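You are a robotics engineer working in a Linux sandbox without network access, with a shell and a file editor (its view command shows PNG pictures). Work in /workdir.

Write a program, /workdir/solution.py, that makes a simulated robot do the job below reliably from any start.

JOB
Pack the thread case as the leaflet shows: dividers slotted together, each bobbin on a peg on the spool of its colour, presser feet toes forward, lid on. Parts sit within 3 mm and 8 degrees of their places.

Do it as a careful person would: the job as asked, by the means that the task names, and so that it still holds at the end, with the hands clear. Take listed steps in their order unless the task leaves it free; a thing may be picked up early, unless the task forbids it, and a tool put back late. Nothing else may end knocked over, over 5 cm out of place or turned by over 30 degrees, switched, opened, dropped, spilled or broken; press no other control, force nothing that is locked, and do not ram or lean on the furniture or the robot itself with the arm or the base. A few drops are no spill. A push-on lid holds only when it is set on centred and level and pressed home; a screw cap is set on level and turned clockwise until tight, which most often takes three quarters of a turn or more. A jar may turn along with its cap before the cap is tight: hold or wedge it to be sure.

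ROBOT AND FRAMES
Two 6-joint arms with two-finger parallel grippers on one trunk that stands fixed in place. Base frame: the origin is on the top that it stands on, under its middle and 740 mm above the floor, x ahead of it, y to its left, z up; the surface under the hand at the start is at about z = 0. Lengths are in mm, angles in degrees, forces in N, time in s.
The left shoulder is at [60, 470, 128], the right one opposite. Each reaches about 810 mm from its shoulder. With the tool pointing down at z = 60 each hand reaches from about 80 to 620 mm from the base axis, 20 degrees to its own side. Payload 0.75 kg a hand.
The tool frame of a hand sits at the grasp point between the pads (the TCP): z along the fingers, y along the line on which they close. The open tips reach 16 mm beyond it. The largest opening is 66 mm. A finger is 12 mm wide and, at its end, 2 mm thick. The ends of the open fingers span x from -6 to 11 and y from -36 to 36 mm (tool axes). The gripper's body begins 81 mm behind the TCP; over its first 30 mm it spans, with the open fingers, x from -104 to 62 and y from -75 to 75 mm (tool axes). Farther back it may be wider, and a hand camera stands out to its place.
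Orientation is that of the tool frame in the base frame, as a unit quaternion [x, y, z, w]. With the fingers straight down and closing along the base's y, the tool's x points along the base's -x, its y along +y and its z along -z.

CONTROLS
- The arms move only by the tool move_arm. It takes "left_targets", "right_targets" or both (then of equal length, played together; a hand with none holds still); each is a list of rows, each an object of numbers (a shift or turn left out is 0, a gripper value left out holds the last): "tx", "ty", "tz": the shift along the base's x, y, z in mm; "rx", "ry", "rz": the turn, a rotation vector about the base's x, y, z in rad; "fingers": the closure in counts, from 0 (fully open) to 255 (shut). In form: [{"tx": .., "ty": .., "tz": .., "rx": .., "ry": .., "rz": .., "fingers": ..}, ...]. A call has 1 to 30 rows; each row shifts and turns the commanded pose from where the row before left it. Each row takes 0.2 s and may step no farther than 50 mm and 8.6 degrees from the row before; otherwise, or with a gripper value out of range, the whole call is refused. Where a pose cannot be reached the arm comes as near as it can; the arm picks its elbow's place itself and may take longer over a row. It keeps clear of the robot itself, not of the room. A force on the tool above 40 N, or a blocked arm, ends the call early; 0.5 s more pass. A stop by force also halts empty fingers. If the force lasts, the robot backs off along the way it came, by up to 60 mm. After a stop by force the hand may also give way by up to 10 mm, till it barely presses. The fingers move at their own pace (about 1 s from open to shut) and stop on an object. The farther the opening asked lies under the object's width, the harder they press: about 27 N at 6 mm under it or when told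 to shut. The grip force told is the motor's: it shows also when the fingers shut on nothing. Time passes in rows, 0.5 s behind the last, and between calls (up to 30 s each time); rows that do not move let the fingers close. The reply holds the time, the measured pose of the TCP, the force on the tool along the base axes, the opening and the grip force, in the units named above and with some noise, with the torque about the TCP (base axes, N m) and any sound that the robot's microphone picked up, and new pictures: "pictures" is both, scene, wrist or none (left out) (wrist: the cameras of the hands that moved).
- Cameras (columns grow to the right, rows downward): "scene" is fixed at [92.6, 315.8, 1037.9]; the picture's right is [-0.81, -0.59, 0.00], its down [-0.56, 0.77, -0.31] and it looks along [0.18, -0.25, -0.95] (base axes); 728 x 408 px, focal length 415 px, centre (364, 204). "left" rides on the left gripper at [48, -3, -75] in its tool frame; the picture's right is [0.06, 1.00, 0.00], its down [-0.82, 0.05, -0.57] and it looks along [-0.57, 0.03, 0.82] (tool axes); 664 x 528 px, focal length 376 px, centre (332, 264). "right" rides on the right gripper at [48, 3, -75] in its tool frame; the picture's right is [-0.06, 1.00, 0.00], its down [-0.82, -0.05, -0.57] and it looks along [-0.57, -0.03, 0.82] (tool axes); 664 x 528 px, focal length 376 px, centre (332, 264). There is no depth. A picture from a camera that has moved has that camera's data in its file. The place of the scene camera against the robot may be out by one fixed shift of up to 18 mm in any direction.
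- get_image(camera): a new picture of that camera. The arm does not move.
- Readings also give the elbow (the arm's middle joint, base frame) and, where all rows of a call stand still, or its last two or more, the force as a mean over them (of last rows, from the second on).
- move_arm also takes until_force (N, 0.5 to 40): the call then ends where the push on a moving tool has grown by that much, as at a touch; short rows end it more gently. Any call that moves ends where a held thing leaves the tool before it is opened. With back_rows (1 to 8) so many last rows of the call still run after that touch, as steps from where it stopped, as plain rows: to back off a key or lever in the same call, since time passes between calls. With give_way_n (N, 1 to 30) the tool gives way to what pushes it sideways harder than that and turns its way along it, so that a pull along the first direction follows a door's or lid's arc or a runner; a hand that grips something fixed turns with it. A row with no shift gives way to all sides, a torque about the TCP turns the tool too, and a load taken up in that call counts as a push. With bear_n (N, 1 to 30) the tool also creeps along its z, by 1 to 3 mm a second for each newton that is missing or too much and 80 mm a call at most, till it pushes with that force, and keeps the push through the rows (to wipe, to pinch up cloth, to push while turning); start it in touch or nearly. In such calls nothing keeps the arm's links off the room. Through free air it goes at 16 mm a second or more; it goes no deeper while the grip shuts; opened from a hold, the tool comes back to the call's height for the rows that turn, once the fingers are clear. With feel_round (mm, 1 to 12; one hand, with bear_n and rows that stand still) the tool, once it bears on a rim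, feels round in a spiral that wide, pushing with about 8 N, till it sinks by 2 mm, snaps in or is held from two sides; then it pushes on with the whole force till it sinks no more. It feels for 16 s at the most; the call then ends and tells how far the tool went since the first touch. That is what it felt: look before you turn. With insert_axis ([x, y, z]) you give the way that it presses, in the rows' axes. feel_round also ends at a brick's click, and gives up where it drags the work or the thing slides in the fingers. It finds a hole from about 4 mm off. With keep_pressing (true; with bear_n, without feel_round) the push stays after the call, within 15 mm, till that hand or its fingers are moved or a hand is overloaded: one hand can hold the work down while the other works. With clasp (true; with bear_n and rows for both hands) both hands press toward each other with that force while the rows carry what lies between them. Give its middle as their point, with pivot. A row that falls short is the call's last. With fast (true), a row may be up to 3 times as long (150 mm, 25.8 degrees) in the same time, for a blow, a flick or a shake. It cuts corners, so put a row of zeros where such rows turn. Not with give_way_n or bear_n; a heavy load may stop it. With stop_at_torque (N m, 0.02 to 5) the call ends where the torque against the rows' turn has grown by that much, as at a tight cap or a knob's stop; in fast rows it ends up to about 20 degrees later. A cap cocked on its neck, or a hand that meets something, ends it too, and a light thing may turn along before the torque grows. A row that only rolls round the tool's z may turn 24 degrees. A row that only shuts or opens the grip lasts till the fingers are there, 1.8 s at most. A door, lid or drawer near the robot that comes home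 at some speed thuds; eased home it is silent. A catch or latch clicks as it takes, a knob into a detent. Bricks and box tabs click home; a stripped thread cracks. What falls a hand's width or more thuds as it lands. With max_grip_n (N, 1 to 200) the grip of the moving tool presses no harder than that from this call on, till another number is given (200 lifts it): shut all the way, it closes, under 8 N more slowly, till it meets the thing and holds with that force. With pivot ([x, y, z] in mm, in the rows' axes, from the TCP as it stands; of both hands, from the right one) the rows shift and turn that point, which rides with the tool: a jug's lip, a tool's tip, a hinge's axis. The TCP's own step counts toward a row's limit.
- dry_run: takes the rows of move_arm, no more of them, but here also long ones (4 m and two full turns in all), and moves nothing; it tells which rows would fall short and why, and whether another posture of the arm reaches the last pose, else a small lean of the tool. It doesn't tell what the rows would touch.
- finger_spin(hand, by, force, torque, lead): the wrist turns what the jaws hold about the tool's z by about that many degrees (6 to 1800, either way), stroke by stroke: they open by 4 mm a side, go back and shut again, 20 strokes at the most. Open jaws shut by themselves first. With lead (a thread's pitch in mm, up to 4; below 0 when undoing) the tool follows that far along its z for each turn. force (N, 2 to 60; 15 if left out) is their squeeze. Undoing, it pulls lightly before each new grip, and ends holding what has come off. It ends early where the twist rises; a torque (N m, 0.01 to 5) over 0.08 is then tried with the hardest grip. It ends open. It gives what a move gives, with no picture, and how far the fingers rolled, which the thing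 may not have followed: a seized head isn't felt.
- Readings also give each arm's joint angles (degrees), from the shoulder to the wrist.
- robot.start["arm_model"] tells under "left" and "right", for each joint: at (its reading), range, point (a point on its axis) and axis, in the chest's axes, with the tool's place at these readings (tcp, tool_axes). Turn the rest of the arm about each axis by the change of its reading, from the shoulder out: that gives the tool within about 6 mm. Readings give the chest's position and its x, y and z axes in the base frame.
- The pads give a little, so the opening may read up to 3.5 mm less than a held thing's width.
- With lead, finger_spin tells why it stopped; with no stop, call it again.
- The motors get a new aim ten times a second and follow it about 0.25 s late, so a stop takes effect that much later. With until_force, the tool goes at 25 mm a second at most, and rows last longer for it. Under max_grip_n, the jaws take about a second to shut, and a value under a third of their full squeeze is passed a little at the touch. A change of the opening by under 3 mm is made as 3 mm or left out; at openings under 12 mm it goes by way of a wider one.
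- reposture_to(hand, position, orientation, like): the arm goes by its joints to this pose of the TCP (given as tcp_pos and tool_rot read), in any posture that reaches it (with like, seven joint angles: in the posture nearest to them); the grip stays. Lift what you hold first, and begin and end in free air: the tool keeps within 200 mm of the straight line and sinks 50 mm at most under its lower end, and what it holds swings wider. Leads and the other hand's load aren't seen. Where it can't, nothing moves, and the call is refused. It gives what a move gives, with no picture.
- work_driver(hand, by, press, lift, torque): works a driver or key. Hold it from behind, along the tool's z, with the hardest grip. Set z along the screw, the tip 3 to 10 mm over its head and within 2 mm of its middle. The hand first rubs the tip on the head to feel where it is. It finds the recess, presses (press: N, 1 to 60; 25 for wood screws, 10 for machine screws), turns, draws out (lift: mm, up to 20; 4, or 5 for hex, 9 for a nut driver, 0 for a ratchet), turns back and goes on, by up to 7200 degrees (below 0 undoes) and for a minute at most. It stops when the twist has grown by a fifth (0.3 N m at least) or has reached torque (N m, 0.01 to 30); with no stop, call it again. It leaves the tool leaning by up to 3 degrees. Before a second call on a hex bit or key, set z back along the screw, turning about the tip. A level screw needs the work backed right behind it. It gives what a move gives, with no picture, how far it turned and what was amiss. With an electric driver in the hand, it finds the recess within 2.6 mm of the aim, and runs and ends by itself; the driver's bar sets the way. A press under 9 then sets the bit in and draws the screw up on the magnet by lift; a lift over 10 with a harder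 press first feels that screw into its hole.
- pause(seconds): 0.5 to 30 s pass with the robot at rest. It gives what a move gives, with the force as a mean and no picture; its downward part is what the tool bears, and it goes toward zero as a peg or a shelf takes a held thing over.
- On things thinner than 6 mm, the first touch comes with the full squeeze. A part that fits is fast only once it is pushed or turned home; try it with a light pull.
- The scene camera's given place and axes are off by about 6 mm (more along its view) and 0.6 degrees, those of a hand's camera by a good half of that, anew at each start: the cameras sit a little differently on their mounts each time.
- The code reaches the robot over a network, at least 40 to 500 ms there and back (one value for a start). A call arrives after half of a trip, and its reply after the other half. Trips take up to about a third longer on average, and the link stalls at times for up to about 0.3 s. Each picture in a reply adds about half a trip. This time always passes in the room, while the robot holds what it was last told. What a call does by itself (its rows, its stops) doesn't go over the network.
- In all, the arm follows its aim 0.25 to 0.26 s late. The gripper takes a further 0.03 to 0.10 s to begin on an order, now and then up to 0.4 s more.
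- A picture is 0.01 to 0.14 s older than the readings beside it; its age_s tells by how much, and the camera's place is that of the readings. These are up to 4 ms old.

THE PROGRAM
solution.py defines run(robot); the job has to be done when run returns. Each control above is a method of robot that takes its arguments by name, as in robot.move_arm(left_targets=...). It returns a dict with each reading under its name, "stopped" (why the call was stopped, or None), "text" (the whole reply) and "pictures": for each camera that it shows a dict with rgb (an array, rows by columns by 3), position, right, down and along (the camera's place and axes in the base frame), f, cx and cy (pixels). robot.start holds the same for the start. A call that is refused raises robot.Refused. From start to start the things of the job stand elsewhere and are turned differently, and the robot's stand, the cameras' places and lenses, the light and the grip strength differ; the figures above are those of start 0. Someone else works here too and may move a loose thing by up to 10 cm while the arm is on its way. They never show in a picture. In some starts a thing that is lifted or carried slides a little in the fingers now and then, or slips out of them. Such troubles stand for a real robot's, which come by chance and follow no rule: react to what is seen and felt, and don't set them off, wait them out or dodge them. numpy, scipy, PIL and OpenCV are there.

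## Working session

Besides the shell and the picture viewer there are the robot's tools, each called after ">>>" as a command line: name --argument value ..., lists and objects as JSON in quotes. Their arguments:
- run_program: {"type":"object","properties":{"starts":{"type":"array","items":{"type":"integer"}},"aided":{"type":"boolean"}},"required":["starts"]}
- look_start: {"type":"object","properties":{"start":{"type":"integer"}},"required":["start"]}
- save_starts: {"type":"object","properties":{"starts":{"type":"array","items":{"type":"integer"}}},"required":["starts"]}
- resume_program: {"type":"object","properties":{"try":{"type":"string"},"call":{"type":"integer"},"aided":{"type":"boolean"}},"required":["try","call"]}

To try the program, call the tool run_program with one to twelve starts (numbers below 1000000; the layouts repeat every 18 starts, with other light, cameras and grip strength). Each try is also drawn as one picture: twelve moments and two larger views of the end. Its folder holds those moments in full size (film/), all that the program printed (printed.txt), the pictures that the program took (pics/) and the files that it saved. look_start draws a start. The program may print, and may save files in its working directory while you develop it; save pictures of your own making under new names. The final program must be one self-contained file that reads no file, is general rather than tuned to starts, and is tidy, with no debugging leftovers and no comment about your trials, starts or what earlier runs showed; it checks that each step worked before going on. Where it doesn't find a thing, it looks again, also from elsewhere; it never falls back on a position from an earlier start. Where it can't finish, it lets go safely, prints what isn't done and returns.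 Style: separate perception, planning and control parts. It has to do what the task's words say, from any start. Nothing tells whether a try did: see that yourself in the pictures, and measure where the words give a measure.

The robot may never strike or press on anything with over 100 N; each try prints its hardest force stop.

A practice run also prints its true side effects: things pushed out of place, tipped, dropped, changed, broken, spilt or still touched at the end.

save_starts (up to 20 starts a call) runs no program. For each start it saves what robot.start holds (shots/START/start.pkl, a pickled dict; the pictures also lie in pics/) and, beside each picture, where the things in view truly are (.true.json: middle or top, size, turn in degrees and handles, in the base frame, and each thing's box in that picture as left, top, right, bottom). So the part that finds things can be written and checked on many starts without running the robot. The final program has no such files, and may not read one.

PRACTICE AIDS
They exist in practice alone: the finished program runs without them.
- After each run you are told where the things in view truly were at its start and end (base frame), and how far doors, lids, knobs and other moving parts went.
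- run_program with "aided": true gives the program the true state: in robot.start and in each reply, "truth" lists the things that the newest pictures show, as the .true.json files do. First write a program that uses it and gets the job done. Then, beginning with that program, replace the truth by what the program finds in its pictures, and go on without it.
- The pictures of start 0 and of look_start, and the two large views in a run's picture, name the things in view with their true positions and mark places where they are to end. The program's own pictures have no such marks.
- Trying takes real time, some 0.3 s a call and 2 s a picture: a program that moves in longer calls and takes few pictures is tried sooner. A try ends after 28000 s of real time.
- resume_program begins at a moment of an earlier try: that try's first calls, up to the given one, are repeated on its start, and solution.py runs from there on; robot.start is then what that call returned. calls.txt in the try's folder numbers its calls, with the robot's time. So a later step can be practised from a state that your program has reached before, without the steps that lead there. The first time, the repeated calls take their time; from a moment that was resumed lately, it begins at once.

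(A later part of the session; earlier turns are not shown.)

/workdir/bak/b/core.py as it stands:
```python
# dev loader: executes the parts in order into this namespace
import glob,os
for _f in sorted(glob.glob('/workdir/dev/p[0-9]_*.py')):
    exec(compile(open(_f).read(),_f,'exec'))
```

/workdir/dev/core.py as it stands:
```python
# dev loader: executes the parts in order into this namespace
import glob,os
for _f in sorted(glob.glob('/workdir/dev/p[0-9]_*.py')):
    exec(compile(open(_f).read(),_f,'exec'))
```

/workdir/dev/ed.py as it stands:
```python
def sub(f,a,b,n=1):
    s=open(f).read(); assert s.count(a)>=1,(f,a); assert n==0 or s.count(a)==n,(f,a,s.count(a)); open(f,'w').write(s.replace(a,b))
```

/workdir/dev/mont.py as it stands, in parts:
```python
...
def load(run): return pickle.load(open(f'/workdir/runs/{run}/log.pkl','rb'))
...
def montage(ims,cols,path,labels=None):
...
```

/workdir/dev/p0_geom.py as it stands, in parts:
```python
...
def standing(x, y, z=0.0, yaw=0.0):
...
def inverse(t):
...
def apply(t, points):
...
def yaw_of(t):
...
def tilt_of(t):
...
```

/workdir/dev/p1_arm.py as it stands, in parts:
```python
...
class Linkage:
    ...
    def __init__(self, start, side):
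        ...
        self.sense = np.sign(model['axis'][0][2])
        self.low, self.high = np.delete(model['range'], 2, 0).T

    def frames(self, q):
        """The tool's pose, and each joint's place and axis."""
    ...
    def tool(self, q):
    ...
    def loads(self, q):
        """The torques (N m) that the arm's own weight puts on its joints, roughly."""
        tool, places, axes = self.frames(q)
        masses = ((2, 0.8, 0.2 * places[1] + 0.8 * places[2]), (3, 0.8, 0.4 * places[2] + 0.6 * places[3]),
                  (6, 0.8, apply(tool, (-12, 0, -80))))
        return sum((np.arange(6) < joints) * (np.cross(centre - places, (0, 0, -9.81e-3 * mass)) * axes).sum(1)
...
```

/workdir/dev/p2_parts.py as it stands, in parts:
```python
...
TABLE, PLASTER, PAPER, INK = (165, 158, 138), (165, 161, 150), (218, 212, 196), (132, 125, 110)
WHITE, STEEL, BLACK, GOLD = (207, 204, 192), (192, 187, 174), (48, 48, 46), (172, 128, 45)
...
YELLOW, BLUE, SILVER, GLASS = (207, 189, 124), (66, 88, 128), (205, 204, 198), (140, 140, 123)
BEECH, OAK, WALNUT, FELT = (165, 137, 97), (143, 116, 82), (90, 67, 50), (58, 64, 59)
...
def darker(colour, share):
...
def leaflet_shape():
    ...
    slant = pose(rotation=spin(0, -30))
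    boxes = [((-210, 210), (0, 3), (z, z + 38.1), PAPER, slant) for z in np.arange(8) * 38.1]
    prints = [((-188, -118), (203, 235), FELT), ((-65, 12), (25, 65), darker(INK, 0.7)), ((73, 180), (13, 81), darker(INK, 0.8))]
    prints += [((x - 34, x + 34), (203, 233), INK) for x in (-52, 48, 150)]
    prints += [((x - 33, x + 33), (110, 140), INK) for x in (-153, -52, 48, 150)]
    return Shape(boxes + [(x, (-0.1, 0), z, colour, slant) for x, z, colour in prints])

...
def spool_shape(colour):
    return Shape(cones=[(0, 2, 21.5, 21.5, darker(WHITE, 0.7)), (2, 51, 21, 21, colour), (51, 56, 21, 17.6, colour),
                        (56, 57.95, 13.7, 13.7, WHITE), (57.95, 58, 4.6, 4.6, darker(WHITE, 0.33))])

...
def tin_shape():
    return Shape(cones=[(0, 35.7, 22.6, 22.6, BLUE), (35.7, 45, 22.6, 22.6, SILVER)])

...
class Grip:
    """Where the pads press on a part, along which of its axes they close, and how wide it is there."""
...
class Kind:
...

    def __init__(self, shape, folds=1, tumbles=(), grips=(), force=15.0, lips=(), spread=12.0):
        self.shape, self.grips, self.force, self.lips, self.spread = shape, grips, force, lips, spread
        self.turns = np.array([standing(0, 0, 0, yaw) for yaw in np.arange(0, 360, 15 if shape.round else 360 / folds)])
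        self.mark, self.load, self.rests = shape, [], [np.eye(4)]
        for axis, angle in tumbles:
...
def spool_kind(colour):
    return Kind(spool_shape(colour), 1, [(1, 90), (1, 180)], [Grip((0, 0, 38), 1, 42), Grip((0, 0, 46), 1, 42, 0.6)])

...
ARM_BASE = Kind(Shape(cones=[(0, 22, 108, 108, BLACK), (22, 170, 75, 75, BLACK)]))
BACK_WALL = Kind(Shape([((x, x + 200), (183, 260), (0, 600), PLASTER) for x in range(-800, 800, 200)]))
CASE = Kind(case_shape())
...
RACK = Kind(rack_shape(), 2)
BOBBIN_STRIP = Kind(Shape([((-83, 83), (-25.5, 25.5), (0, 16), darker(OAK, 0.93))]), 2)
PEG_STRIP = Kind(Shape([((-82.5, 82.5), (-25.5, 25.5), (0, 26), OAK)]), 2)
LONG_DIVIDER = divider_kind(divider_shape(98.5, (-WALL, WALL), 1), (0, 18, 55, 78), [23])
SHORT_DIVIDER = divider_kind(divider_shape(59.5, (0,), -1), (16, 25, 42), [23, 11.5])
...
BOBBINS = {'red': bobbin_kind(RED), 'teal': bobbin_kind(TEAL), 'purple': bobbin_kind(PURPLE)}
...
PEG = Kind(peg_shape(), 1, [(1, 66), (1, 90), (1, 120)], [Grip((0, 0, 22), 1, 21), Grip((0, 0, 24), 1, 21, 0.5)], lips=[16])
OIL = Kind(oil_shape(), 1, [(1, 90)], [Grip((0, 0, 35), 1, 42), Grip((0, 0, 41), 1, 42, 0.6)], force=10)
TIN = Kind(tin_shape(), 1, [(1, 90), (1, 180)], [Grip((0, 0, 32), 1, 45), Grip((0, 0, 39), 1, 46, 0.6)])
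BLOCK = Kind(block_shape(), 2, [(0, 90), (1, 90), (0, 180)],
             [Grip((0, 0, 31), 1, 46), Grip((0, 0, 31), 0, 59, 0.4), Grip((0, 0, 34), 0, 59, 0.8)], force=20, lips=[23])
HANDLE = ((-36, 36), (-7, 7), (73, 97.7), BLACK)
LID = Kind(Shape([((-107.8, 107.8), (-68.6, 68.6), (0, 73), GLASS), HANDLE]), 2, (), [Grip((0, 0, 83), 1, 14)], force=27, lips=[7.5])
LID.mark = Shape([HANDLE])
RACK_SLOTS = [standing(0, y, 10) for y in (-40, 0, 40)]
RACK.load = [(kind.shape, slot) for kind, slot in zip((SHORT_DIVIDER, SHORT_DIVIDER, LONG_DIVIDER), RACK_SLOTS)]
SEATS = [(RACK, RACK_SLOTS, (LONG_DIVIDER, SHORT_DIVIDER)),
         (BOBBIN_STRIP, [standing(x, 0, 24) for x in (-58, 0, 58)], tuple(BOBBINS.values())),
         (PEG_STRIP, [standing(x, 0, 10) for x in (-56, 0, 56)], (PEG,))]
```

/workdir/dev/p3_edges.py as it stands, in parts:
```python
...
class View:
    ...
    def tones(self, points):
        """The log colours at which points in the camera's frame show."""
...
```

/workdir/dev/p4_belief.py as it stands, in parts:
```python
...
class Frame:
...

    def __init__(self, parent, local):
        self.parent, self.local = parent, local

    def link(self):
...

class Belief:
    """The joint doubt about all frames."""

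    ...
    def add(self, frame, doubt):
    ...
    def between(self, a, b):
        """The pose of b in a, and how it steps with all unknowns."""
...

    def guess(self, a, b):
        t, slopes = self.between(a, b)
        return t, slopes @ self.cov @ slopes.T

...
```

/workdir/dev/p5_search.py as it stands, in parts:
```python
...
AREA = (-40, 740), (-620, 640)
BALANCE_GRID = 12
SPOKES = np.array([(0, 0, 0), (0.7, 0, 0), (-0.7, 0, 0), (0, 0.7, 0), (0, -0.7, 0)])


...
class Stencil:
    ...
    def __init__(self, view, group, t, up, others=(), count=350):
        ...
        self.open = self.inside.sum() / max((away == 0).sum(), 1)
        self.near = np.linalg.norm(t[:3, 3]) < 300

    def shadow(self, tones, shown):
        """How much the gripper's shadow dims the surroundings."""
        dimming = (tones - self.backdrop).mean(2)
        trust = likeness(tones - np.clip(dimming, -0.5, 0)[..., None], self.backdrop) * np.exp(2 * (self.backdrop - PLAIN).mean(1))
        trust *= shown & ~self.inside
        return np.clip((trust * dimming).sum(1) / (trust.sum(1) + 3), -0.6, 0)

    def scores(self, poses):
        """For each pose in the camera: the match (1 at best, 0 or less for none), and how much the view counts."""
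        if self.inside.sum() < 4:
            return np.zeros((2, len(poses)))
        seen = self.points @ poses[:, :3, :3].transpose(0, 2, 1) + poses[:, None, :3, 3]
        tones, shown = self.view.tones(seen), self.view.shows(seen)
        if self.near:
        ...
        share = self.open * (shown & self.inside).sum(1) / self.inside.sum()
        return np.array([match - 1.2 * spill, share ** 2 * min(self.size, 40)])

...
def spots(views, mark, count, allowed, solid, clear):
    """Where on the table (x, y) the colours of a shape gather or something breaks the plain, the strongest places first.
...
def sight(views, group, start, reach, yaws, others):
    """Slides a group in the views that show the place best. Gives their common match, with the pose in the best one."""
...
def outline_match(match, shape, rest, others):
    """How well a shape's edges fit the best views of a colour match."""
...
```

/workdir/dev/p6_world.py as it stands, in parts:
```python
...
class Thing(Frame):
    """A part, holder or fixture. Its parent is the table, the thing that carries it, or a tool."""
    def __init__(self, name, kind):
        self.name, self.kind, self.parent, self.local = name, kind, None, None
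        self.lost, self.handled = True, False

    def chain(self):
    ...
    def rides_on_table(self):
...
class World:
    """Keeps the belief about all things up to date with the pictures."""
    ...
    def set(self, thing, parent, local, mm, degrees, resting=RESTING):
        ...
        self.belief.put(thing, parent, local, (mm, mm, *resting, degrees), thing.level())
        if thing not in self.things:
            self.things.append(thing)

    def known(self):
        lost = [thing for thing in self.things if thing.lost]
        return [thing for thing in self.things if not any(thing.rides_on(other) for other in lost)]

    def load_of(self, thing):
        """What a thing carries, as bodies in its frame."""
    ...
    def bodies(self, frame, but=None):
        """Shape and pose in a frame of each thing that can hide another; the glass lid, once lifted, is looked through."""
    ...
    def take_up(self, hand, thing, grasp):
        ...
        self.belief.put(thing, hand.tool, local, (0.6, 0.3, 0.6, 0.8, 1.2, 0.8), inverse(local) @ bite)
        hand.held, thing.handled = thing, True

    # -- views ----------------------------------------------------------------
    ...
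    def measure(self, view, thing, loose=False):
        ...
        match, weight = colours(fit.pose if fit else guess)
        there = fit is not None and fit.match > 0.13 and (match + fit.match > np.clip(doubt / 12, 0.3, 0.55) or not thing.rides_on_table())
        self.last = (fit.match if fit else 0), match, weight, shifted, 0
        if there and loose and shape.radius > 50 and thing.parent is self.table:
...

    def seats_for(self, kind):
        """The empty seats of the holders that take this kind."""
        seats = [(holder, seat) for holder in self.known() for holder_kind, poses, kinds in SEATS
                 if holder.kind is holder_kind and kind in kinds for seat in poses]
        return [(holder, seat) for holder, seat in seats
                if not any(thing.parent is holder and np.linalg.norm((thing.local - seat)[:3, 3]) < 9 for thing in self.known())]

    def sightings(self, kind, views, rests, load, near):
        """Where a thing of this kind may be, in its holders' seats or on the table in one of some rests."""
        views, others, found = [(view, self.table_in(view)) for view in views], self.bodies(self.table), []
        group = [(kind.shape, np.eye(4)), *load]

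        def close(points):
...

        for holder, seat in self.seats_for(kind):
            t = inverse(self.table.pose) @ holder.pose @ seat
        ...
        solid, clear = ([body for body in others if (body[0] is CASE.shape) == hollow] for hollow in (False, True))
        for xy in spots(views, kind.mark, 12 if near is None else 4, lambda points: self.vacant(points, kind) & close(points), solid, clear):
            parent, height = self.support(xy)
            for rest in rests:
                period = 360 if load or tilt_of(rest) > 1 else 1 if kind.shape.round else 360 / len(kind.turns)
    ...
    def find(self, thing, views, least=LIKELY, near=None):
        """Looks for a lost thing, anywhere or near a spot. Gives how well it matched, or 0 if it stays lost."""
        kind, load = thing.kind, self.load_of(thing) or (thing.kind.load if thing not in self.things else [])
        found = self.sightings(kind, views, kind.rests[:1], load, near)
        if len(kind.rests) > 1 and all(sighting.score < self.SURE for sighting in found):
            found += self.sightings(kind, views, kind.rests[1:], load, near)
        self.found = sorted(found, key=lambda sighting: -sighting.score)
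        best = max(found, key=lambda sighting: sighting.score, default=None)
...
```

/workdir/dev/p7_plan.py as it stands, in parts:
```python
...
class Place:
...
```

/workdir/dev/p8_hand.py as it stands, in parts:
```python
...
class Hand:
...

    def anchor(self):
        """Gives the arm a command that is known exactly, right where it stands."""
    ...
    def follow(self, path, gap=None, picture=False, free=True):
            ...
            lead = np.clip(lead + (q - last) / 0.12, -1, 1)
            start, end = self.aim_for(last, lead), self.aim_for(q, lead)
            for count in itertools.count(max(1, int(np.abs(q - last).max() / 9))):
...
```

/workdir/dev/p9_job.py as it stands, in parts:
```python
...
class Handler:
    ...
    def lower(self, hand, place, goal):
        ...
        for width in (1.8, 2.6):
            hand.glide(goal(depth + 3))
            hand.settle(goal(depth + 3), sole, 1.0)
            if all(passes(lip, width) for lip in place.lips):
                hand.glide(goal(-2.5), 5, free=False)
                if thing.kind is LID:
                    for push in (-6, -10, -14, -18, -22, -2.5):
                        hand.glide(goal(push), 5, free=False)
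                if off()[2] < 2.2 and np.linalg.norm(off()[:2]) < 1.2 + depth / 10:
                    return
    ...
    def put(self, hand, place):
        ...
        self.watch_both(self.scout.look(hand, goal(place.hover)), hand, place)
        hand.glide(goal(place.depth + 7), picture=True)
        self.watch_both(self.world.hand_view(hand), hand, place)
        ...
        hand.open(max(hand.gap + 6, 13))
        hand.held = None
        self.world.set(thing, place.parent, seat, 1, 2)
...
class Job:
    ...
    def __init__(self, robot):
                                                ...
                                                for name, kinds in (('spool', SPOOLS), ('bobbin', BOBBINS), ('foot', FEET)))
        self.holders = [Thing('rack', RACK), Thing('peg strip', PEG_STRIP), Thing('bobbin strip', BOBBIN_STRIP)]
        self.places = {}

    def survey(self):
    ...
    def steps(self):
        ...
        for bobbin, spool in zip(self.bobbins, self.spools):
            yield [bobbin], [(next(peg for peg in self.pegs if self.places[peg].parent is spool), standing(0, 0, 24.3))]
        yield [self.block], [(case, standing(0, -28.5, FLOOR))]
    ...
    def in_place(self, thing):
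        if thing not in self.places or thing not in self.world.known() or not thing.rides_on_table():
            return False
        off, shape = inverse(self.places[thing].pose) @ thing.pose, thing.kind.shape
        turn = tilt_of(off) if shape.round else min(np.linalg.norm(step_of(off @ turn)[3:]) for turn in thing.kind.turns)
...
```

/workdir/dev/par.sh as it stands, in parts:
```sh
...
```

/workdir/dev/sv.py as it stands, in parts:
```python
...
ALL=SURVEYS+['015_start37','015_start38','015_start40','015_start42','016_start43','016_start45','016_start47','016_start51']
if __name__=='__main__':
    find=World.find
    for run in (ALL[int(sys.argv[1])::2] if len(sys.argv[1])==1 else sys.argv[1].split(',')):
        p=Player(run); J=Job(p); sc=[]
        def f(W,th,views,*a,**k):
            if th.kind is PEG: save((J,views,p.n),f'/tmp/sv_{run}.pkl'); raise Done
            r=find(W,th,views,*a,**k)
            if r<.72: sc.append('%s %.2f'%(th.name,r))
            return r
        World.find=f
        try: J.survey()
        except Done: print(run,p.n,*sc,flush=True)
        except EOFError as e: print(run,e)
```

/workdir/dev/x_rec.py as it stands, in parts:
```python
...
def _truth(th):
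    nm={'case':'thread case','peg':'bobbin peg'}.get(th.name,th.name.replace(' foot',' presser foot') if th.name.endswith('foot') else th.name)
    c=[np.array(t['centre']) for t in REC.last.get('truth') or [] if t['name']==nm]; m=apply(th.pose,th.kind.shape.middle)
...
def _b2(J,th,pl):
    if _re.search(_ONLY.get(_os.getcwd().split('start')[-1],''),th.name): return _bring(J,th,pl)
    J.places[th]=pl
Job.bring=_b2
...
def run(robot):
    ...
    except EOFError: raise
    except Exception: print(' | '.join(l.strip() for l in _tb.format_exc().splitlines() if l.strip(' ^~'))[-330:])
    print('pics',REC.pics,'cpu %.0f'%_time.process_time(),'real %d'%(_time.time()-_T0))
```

```bash
cd /workdir/dev && kill -- -$(cat /tmp/bash_jobs.1000/7f2ea13757c1/pid); python - <<'E'
from ed import *
sub('p8_hand.py',"start, end = self.aim_for(last, lead), self.aim_for(q, lead)","start, end = self.aim + np.clip(self.aim_for(last, lead) - self.aim, -1.6, 1.6), self.aim_for(q, lead)")
E
time timeout 560 ./par.sh sv.py 0 1
```

```text
Traceback (most recent call last):
  File "/workdir/dev/sv.py", line 30, in <module>
    try: J.survey()
         ~~~~~~~~^^
  File "/workdir/dev/p9_job.py", line 244, in survey
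    view = scout.look_from(case, way, distance, [hand])
  File "/workdir/dev/p9_job.py", line 37, in look_from
    return self.look_at(thing.pose[:3, 3], distance, lambda tools: 3 * (tools[:, :3, 2] - tools[:, :3, 0]) @ way, hands)
           ~~~~~~~~~~~~^^^^^^^^^^^^^^^^^^^^^^^^^^^^^^^^^^^^^^^^^^^^^^^^^^^^^^^^^^^^^^^^^^^^^^^^^^^^^^^^^^^^^^^^^^^^^^^^^
  File "/workdir/dev/p9_job.py", line 32, in look_at
    return self.look(hand, goal)
           ~~~~~~~~~^^^^^^^^^^^^
  File "/workdir/dev/p9_job.py", line 24, in look
    return self.world.hand_view(hand)
           ~~~~~~~~~~~~~~~~~~~~^^^^^^
  File "/workdir/dev/p6_world.py", line 116, in hand_view
    view = View(hand.picture, hand.camera)
  File "/workdir/dev/p3_edges.py", line 17, in __init__
    self.rgb = cv2.GaussianBlur(picture['rgb'].astype(np.float32), (0, 0), 0.6)
                                ~~~~~~~^^^^^^^
TypeError: 'NoneType' object is not subscriptable
Traceback (most recent call last):
  File "/workdir/dev/sv.py", line 30, in <module>
    try: J.survey()
         ~~~~~~~~^^
  File "/workdir/dev/p9_job.py", line 247, in survey
    views += scout.sweep(hand)
             ~~~~~~~~~~~^^^^^^
  File "/workdir/dev/p9_job.py", line 47, in sweep
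    return [self.world.kept(self.look(hand, hand.linkage.pulled_in(goal))) for goal in poses]
                            ~~~~~~~~~^^^^^^^^^^^^^^^^^^^^^^^^^^^^^^^^^^^^
  File "/workdir/dev/p9_job.py", line 24, in look
    return self.world.hand_view(hand)
           ~~~~~~~~~~~~~~~~~~~~^^^^^^
  File "/workdir/dev/p6_world.py", line 116, in hand_view
    view = View(hand.picture, hand.camera)
  File "/workdir/dev/p3_edges.py", line 17, in __init__
    self.rgb = cv2.GaussianBlur(picture['rgb'].astype(np.float32), (0, 0), 0.6)
                                ~~~~~~~^^^^^^^
TypeError: 'NoneType' object is not subscriptable
real	0m3.572s
user	0m6.321s
sys	0m0.193s
```

```bash
cd /workdir/dev && python - <<'E'
from ed import *
sub('sv.py','''    find=World.find
''','''    find=World.find
    def upto(S,cam):
        p=S.robot
        while 1:
            p.n+=1
            if p.n>=len(p.L): raise EOFError('ran out')
            d=p.get(p.n)
            for h in S.world.hands:
                if h.side+'_tcp_pos' in d: h.read(d)
            if cam in d['pictures']: return d
    def look(S,hand,goal): upto(S,hand.side); return S.world.hand_view(hand)
    Scout.look=look; Scout.overhead=lambda S:S.world.overhead_view(upto(S,'scene')['pictures']['scene'])
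''')
E
time timeout 560 ./par.sh sv.py 0 1
```

```text
011_start18 21 pin tin 0.69
011_start21 21 red bobbin 0.00 teal bobbin 0.00 purple bobbin 0.00
011_start28 22 lid 0.70
011_start30 20 teal bobbin 0.65 purple bobbin 0.66
015_start37 20 lid 0.65
015_start40 22 teal bobbin 0.68
016_start43 22 lid 0.71
016_start47 20
011_start19 22
011_start23 21
011_start29 20 lid 0.55
011_start31 20 pin tin 0.69 teal bobbin 0.66 purple bobbin 0.71
015_start38 20 pin tin 0.70
015_start42 20
016_start45 20
016_start51 20 pin tin 0.00
real	3m43.594s
user	7m12.553s
sys	0m2.872s
```

```bash
cd /workdir/dev && grep "find pin\|find bobbin s" ../runs/016_start51/log.txt; python - <<'E'
from sv import *
J,views,n=fetch('016_start43'); W=J.world
p=Player('016_start43'); h=J.hands[0]; ims=[]
for k in (25,):
    h.read(p.get(k)); v=W.hand_view(h); ims.append(overlay(W,v,[J.leaflet]))
J,views,n=fetch('011_start21'); W=J.world
ims.append(overlay(W,views[6]))
J,views,n=fetch('016_start51'); W=J.world
ims.append(overlay(W,views[0],k=1.5,box=(120,30,562,382)))
montage(ims,3,'/workdir/v/a.png')
E
```

```text
20 find pin tin 15 0.00 []
20 find bobbin strip 15 1.13 [(1.13, 165, 202, 0)]
20 find pin tin 15 0.00 []
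22 find pin tin 16 0.67 [(0.67, 207, -179, 0)]
23 find pin tin 1 0.82 [(0.82, 205, -179, 0)]
```

View /workdir/v/a.png

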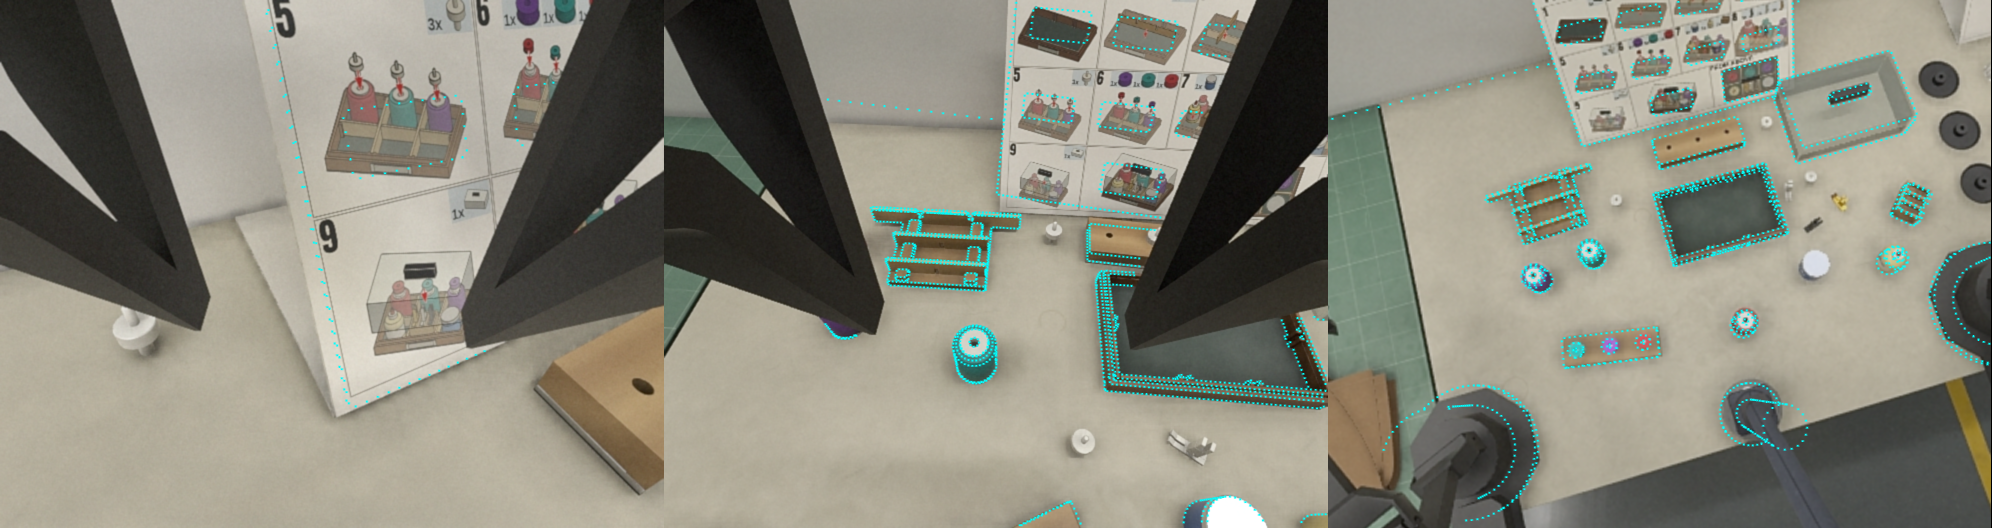

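```bash
cd /workdir/dev && python - <<'E'
from ed import *
sub('p2_parts.py','''    boxes = [((-210, 210), (0, 3), (z, z + 38.1), PAPER, slant) for z in np.arange(8) * 38.1]
    prints = [((-188, -118), (203, 235), FELT), ((-65, 12), (25, 65), darker(INK, 0.7)), ((73, 180), (13, 81), darker(INK, 0.8))]
    prints += [((x - 34, x + 34), (203, 233), INK) for x in (-52, 48, 150)]
    prints += [((x - 33, x + 33), (110, 140), INK) for x in (-153, -52, 48, 150)]
''','''    boxes = [((-218, 218), (0, 3), (z, z + 40), PAPER, slant) for z in range(0, 320, 40)]
    boxes.append(((-218, 218), (3, 170), (0, 1), darker(PAPER, 0.7)))
    prints = [((-188, -118), (210, 242), FELT), ((-65, 12), (32, 72), darker(INK, 0.7)), ((73, 180), (20, 88), darker(INK, 0.8))]
    prints += [((x - 34, x + 34), (210, 240), INK) for x in (-52, 48, 150)]
    prints += [((x - 33, x + 33), (117, 147), INK) for x in (-153, -52, 48, 150)]
''')
sub('p2_parts.py','(183, 260), (0, 600)','(186, 260), (0, 600)')
sub('p5_search.py','''        self.near = np.linalg.norm(t[:3, 3]) < 300
''','''        self.near = np.linalg.norm(t[:3, 3]) < 300
        self.pale = 1 - self.contrast[self.inside].sum() / max(self.inside.sum(), 1)
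        index, n = np.where(keep, np.cumsum(keep) - 1, -1).reshape(grid.shape[:2]), 1 + (step < 1.5)
        pairs = np.c_[[index[n:].ravel(), index[:-n].ravel()], [index[:, n:].ravel(), index[:, :-n].ravel()]]
        self.pairs = pairs[:, pairs.min(0) >= 0]
        self.breaks = np.linalg.norm(np.subtract(*normal[keep][self.pairs]), axis=1) > 0.7

    def figure(self, tones, shown):
        """How much more the light changes between neighbouring points across an edge than between others."""
        light, both = tones.mean(2), shown[:, self.pairs[0]] & shown[:, self.pairs[1]]
        change = (light[:, self.pairs[0]] - light[:, self.pairs[1]]) ** 2
        change /= change + 0.07 ** 2
        across, along = ((change * which).sum(1) / (which.sum(1) + 3) for which in (both & self.breaks, both & ~self.breaks))
        return across - along
''')
sub('p5_search.py','''        return np.array([match - 1.2 * spill, share ** 2 * min(self.size, 40)])''','''        match -= 1.2 * spill
        if self.pale > 0.35:
            match = KA * match + KB * self.figure(tones, shown)
        return np.array([match, share ** 2 * min(self.size, 40)])''')
sub('p5_search.py','BALANCE_GRID = 12\n','BALANCE_GRID = 12\nKA, KB = 0.5, 1.0\n')
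sub('p6_world.py','''        for xy in spots(views, kind.mark, 12 if near is None else 4, lambda points: self.vacant(points, kind) & close(points), solid, clear):
            parent, height = self.support(xy)
''','''        leads = spots(views, kind.mark, 20 if near is None else 4, lambda points: self.vacant(points, kind) & close(points), solid, clear)
        for rank, xy in enumerate(leads):
            if any(match.score > 1 - 0.06 * rank for _, match, _ in found if match.score > 0.4):
                break
            parent, height = self.support(xy)
''')
sub('p2_parts.py','HANDLE = ((-36, 36), (-7, 7)','HANDLE = ((-36, 36), (-7.8, 7.8)')
sub('p2_parts.py','[Grip((0, 0, 83), 1, 14)]','[Grip((0, 0, 83), 1, 16)]')
sub('p2_parts.py','''(0, 2, 21.5, 21.5, darker(WHITE, 0.7)), (2, 51, 21, 21, colour), (51, 56, 21, 17.6, colour),
                        (56, 57.95, 13.7, 13.7, WHITE), (57.95, 58, 4.6, 4.6,''','''(0, 2, 21.9, 21.9, darker(WHITE, 0.7)), (2, 51, 21.4, 21.4, colour), (51, 56, 21.4, 17.9, colour),
                        (56, 57.95, 13.95, 13.95, WHITE), (57.95, 58, 4.7, 4.7,''')
sub('p2_parts.py','[Grip((0, 0, 38), 1, 42), Grip((0, 0, 46), 1, 42, 0.6)]','[Grip((0, 0, 38), 1, 43.5), Grip((0, 0, 46), 1, 43.5, 0.6)]')
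sub('p2_parts.py','[Grip((0, 0, 32), 1, 45), Grip((0, 0, 39), 1, 46, 0.6)]','[Grip((0, 0, 32), 1, 46), Grip((0, 0, 39), 1, 46, 0.6)]')
E
cat > t22.py <<'E'
# pale-part detection on the pickled surveys
from sv import *
import json
def truths(run,J):
    n=int(run.split('start')[1])%18; T={}
    for f in glob.glob(f'/workdir/shots/{n}/pics/*.true.json'):
        d=json.load(open(f)); d=d if isinstance(d,list) else d['things']
        for t in d: T[(t['name'],*t['centre'])]=t
    c=[k for k in T if k[0]=='thread case'][0]
    return [(k[0],np.array(k[1:3])-c[1:3]+J.case.pose[:2,3]) for k in T]
if __name__=='__main__':
  for run in (ALL[int(sys.argv[1])::2] if len(sys.argv[1])==1 else sys.argv[1].split(',')):
    J,views,n=fetch(run); W=J.world; T=truths(run,J); out=[]; t0=time.time()
    for th in J.pegs+J.feet[::2]+J.feet[1:2]:
        r=W.find(th,views); nm='bobbin peg' if th.kind is PEG else th.name.replace(' foot',' presser foot')
        def ok(s): return any(k==nm and np.linalg.norm(p-s.pose[:2,3])<25 for k,p in T)
        if 'black' in nm or 'gold' in nm: continue
        good=[s for s in W.found if ok(s)]; bad=[s for s in W.found if not ok(s)]
        out.append('%s%s'%('%.2f'%good[0].score+'t'*(tilt_of(good[0].pose)>1) if good else '----','(%.2f %d,%d)'%(bad[0].score,*bad[0].pose[:2,3]) if bad and (th is J.pegs[2] or th is J.feet[1]) else ''))
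    print(run[4:],*out,'%ds'%(time.time()-t0),flush=True)
E
time timeout 570 ./par.sh sv.py 0 1 | awk 'NF>2'
```

```text
011_start18 21 pin tin 0.69
011_start21 21 bobbin strip 0.69 red bobbin 0.00 teal bobbin 0.00 purple bobbin 0.00
011_start30 20 teal bobbin 0.60 purple bobbin 0.62
015_start40 22 teal bobbin 0.68
011_start29 20 pin tin 0.67
011_start31 20 pin tin 0.70 teal bobbin 0.65 purple bobbin 0.71
015_start38 20 pin tin 0.70
real	3m4.113s
user	6m0.453s
sys	0m2.823s
```

```bash
cd /workdir/dev && time timeout 570 ./par.sh t22.py 0 1
```

```text
start18 1.17 1.16 1.13(0.43 494,-569) 0.81(0.30 580,-505) 11s
start21 1.17 1.12 ----(0.58 485,-568) 1.18(0.18 249,-627) 16s
start28 1.18 1.13 0.82 0.95(0.62 -1,54) 10s
start30 1.09 1.09 ----(1.03 422,-231) 1.18(0.23 555,-242) 8s
start37 1.12 1.07 0.96 0.96(0.35 578,-604) 11s
start40 1.28 1.21 1.19 1.15(0.58 -21,-52) 8s
start43 1.17 1.15 0.99(0.25 246,-622) 0.96(0.19 237,-628) 8s
start47 1.16 1.15 1.12 1.07(0.35 312,-612) 8s
start19 1.22 1.19 1.13 0.94(0.29 575,-607) 11s
start23 1.27 1.21 0.71t(0.48 499,-605) 1.02(0.34 239,-557) 15s
start29 1.21 1.11 1.11 1.09(0.36 314,-607) 16s
start31 1.18 1.17 0.97t(0.27 489,-594) 1.05(0.43 -34,-52) 12s
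start38 1.17 1.16 1.12(0.75 433,-618) 0.86(0.39 438,-625) 8s
start42 1.15 1.06 1.05(0.25 353,-624) 1.17(0.31 360,-611) 7s
start45 1.21 1.18 1.04(0.47 380,-532) 1.14(0.16 -59,559) 7s
start51 1.17 1.17 1.10 1.06(0.16 676,529) 7s
real	1m28.582s
user	2m49.086s
sys	0m1.181s
```

```bash
cd /workdir/dev && cat > t23.py <<'E'
from sv import *
for run in ALL[int(sys.argv[1])::2]:
    J,views,n=fetch(run); W=J.world; out=[]
    for th in J.holders[1:]+J.bobbins: th.lost=True
    for th in J.holders[1:]:
        V=[(v,W.table_in(v)) for v in views]; O=W.bodies(W.table); sc=[]
        for o in J.holders[1:]:
            m=sight(V,[(th.kind.shape,np.eye(4))],standing(*o.pose[:2,3],0,yaw_of(o.pose)),20,[0],O); sc.append('%.2f+%.2f'%(m.score,outline_match(m,th.kind.shape,np.eye(4),O)))
        out.append(th.name[:3]+' '+' '.join(sc))
    print(run[9:],*out,(inverse(J.leaflet.pose)@J.holders[1].pose)[:2,3].round(),flush=True)
E
./par.sh t23.py 0 1
```

```text
18 peg 0.71+0.51 0.45+0.55 bob 0.45+0.50 0.53+0.59 [ 17. -57.]
21 peg 0.49+0.63 0.56+0.40 bob 0.54+0.68 0.45+0.33 [-205. -398.]
28 peg 0.79+0.55 0.52+0.56 bob 0.61+0.59 0.56+0.60 [  2. -61.]
30 peg 0.69+0.47 0.51+0.58 bob 0.46+0.50 0.53+0.65 [ -8. -69.]
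37 peg 0.72+0.53 0.46+0.58 bob 0.52+0.60 0.50+0.66 [  5. -84.]
40 peg 0.78+0.57 0.51+0.59 bob 0.62+0.54 0.56+0.64 [ 11. -62.]
43 peg 0.76+0.43 0.47+0.55 bob 0.60+0.44 0.56+0.66 [-26. -53.]
47 peg 0.70+0.57 0.48+0.49 bob 0.55+0.55 0.55+0.64 [-13. -53.]
19 peg 0.76+0.48 0.52+0.59 bob 0.57+0.48 0.54+0.67 [  0. -60.]
23 peg 0.68+0.46 0.47+0.68 bob 0.51+0.43 0.55+0.72 [ 14. -64.]
29 peg 0.66+0.49 0.50+0.57 bob 0.52+0.50 0.56+0.65 [-14. -52.]
31 peg 0.77+0.56 0.53+0.57 bob 0.57+0.63 0.56+0.63 [ 12. -80.]
38 peg 0.63+0.52 0.49+0.61 bob 0.49+0.41 0.57+0.60 [-13. -70.]
42 peg 0.75+0.57 0.46+0.59 bob 0.48+0.57 0.55+0.65 [ -5. -65.]
45 peg 0.74+0.58 0.43+0.56 bob 0.47+0.62 0.54+0.62 [ -7. -59.]
51 peg 0.60+0.57 0.44+0.46 bob 0.37+0.37 0.55+0.56 [ -7. -63.]
```

```bash
cd /workdir/dev && python - <<'E'
from ed import *
sub('p5_search.py','KA, KB = 0.5, 1.0\n','')
sub('p5_search.py','KA * match + KB * self.figure','0.5 * match + self.figure')
# loads
sub('p2_parts.py','self.mark, self.load, self.rests = shape, [], [np.eye(4)]','self.mark, self.loads, self.rests, self.mass = shape, [[]], [np.eye(4)], mass')
sub('p2_parts.py','lips=(), spread=12.0):','lips=(), spread=12.0, mass=0.0):')
sub('p2_parts.py','force=27, lips=[7.5])','force=27, lips=[7.5], mass=0.55)')
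sub('p2_parts.py','''RACK.load = [(kind.shape, slot) for kind, slot in zip((SHORT_DIVIDER, SHORT_DIVIDER, LONG_DIVIDER), RACK_SLOTS)]
''','''BOBBIN_POSTS = [standing(x, 0, 24) for x in (-58, 0, 58)]
RACK.loads = [[(kind.shape, slot) for kind, slot in zip((SHORT_DIVIDER, SHORT_DIVIDER, LONG_DIVIDER), RACK_SLOTS)]]
BOBBIN_STRIP.loads = [[(kind.shape, BOBBIN_POSTS[i - first]) for i, kind in enumerate(BOBBINS.values())] for first in range(3)]
''')
sub('p2_parts.py','(BOBBIN_STRIP, [standing(x, 0, 24) for x in (-58, 0, 58)],','(BOBBIN_STRIP, BOBBIN_POSTS,')
sub('p2_parts.py','(0, 35.7, 22.6, 22.6, BLUE), (35.7, 45, 22.6, 22.6, SILVER)','(0, 35.7, 22.8, 22.8, BLUE), (35.7, 45, 23.1, 23.1, SILVER)')
sub('p1_arm.py','''        self.low, self.high = np.delete(model['range'], 2, 0).T
''','''        self.low, self.high = np.delete(model['range'], 2, 0).T
        self.payload = 0.0
''')
sub('p1_arm.py',"(6, 0.8, apply(tool, (-12, 0, -80))))","(6, 0.8, apply(tool, (-12, 0, -80))), (6, self.payload, tool[:3, 3]))")
sub('p1_arm.py',"that the arm's own weight puts on its joints","that weight puts on the joints")
# scale
sub('p4_belief.py','''    def __init__(self, parent, local):
        self.parent, self.local = parent, local
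''','''    scale = None

    def __init__(self, parent, local):
        self.parent, self.local = parent, local
''')
sub('p4_belief.py','''class Belief:
''','''class Scale:
    """By how many percent a sort of thing looks larger than its model, about a point in it."""

    def __init__(self, centre):
        self.centre, self.excess = centre, 0.0

    def correct(self, step):
        self.excess += step[0]


class Belief:
''')
sub('p4_belief.py','''    def guess(self, a, b):
        t, slopes = self.between(a, b)
''','''    def apparent(self, a, b):
        """The same, as it seems to a camera at a: what looks larger seems nearer."""
        t, slopes = self.between(a, b)
        if b.scale:
            ray = apply(t, b.scale.centre) / 100
            slopes[:3, self.slots[b.scale]] -= (ray @ t[:3, :3])[:, None]
            t = pose(-ray * b.scale.excess) @ t
        return t, slopes

    def guess(self, a, b):
        t, slopes = self.apparent(a, b)
''')
sub('p4_belief.py','''            t, slopes = self.between(a, b)
            shared''','''            t, slopes = self.apparent(a, b)
            shared''')
sub('p6_world.py','''        if thing not in self.things:
            self.things.append(thing)
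''','''        if thing not in self.things:
            shape = thing.kind.shape
            twins = [other for other in self.things if other.kind.shape.radius == shape.radius]
            thing.scale = twins[0].scale if twins else self.belief.add(Scale((0, 0, 0.8 * shape.height)), [0.3 + 15 / shape.radius])
            self.things.append(thing)
''')
sub('p6_world.py',"        self.lost, self.handled = True, False\n","        self.lost, self.handled, self.place = True, False, None\n")
sub('p6_world.py',"        hand.held, thing.handled = thing, True\n","        hand.hold(thing)\n        thing.handled = True\n")
sub('p8_hand.py','''    def anchor(self):''','''    def hold(self, thing):
        self.held, self.linkage.payload = thing, thing.kind.mass if thing else 0.0

    def anchor(self):''')
sub('p9_job.py','hand.held = None','hand.hold(None)',2)
sub('p6_world.py','''        there = fit is not None and fit.match > 0.13 and (match + fit.match > np.clip(doubt / 12, 0.3, 0.55) or not thing.rides_on_table())
''','''        if not thing.rides_on_table() or any(other.kind is LID and other.parent is not self.table for other in self.things):
            match = max(match, 0.12)
        there = fit is not None and fit.match > 0.13 and match + fit.match > np.clip(doubt / 12, 0.3, 0.55)
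''')
sub('p6_world.py','''    def seats_for(self, kind):
        """The empty seats of the holders that take this kind."""
        seats = [(holder, seat) for holder in self.known() for holder_kind, poses, kinds in SEATS
                 if holder.kind is holder_kind and kind in kinds for seat in poses]
        return [(holder, seat) for holder, seat in seats
                if not any(thing.parent is holder and np.linalg.norm((thing.local - seat)[:3, 3]) < 9 for thing in self.known())]

    def sightings(self, kind, views, rests, load, near):
        """Where a thing of this kind may be, in its holders' seats or on the table in one of some rests."""
        views, others, found = [(view, self.table_in(view)) for view in views], self.bodies(self.table), []
        group = [(kind.shape, np.eye(4)), *load]
''','''    def seats_for(self, thing):
        """The empty seats of the holders that take a thing, with the one it was last in and the one it belongs in."""
        seats = [(holder, seat) for holder in self.things for holder_kind, poses, kinds in SEATS
                 if holder.kind is holder_kind and thing.kind in kinds for seat in poses]
        seats += [(at.parent, at.local) for at in (thing, thing.place) if at and thing.handled]
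        return [(holder, seat) for holder, seat in seats if holder in self.known()
                and not any(other.parent is holder and np.abs(other.local - seat).max() < 9 for other in self.known())]

    def sightings(self, thing, views, rests, load, near):
        """Where a thing may be, in a seat or on the table in one of some rests."""
        views, others, found = [(view, self.table_in(view)) for view in views], self.bodies(self.table), []
        kind = thing.kind
        group = [(kind.shape, np.eye(4)), *load]
''')
sub('p6_world.py','self.seats_for(kind):','self.seats_for(thing):')
sub('p6_world.py','''        kind, load = thing.kind, self.load_of(thing) or (thing.kind.load if thing not in self.things else [])
        found = self.sightings(kind, views, kind.rests[:1], load, near)
        if len(kind.rests) > 1 and all(sighting.score < self.SURE for sighting in found):
            found += self.sightings(kind, views, kind.rests[1:], load, near)
''','''        kind, loads = thing.kind, [self.load_of(thing)] if thing in self.things else thing.kind.loads
        found = [sighting for load in loads for sighting in self.sightings(thing, views, kind.rests[:1], load, near)]
        if len(kind.rests) > 1 and all(sighting.score < self.SURE + 0.15 for sighting in found):
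            found += self.sightings(thing, views, kind.rests[1:], [], near)
''')
sub('p9_job.py',"Thing('peg strip', PEG_STRIP), Thing('bobbin strip', BOBBIN_STRIP)]\n        self.places = {}\n","Thing('bobbin strip', BOBBIN_STRIP), Thing('peg strip', PEG_STRIP)]\n")
sub('p9_job.py',"self.places[peg].parent is spool","peg.place.parent is spool")
sub('p9_job.py',"if thing not in self.places or thing","if not thing.place or thing")
sub('p9_job.py',"self.places[thing]","thing.place",0)
sub('x_rec.py',"J.places[th]=pl","th.place=pl")
sub('p9_job.py','''            hand.glide(goal(depth + 3))
            hand.settle(goal(depth + 3), sole, 1.0)
''','''            hand.glide(goal(depth + 4))
            hand.settle(goal(depth + 4), sole, 1.0)
''')
sub('p9_job.py','''                if thing.kind is LID:
                    for push in (-6, -10, -14, -18, -22, -2.5):
                        hand.glide(goal(push), 5, free=False)
                if off()[2] < 2.2 and''','''                if thing.kind is LID:
                    hand.glide(goal(-20), 3, free=False)
                    hand.glide(goal(-3), 5, free=False)
                if off()[2] < (3 if depth else 6) and''')
sub('p9_job.py',"hand.glide(goal(place.depth + 7), picture=True)","hand.glide(goal(place.depth + 9), picture=True)")
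sub('x_rec.py',"    print('pics',","    _log('SCALES',*{'%s %.1f'%(t.name.split()[-1],t.scale.excess) for t in JOB.world.things if t.handled or t.kind is CASE})\n    print('pics',")
sub('x_rec.py',"[-330:])","[-(330 if 'Setback' not in _tb.format_exc() else 70):])")
E
python build.py x_rec "47=block|oil|tin|foot|lid" "51=spool|peg|bobbin|lid"
```

```text
2147 lines
```

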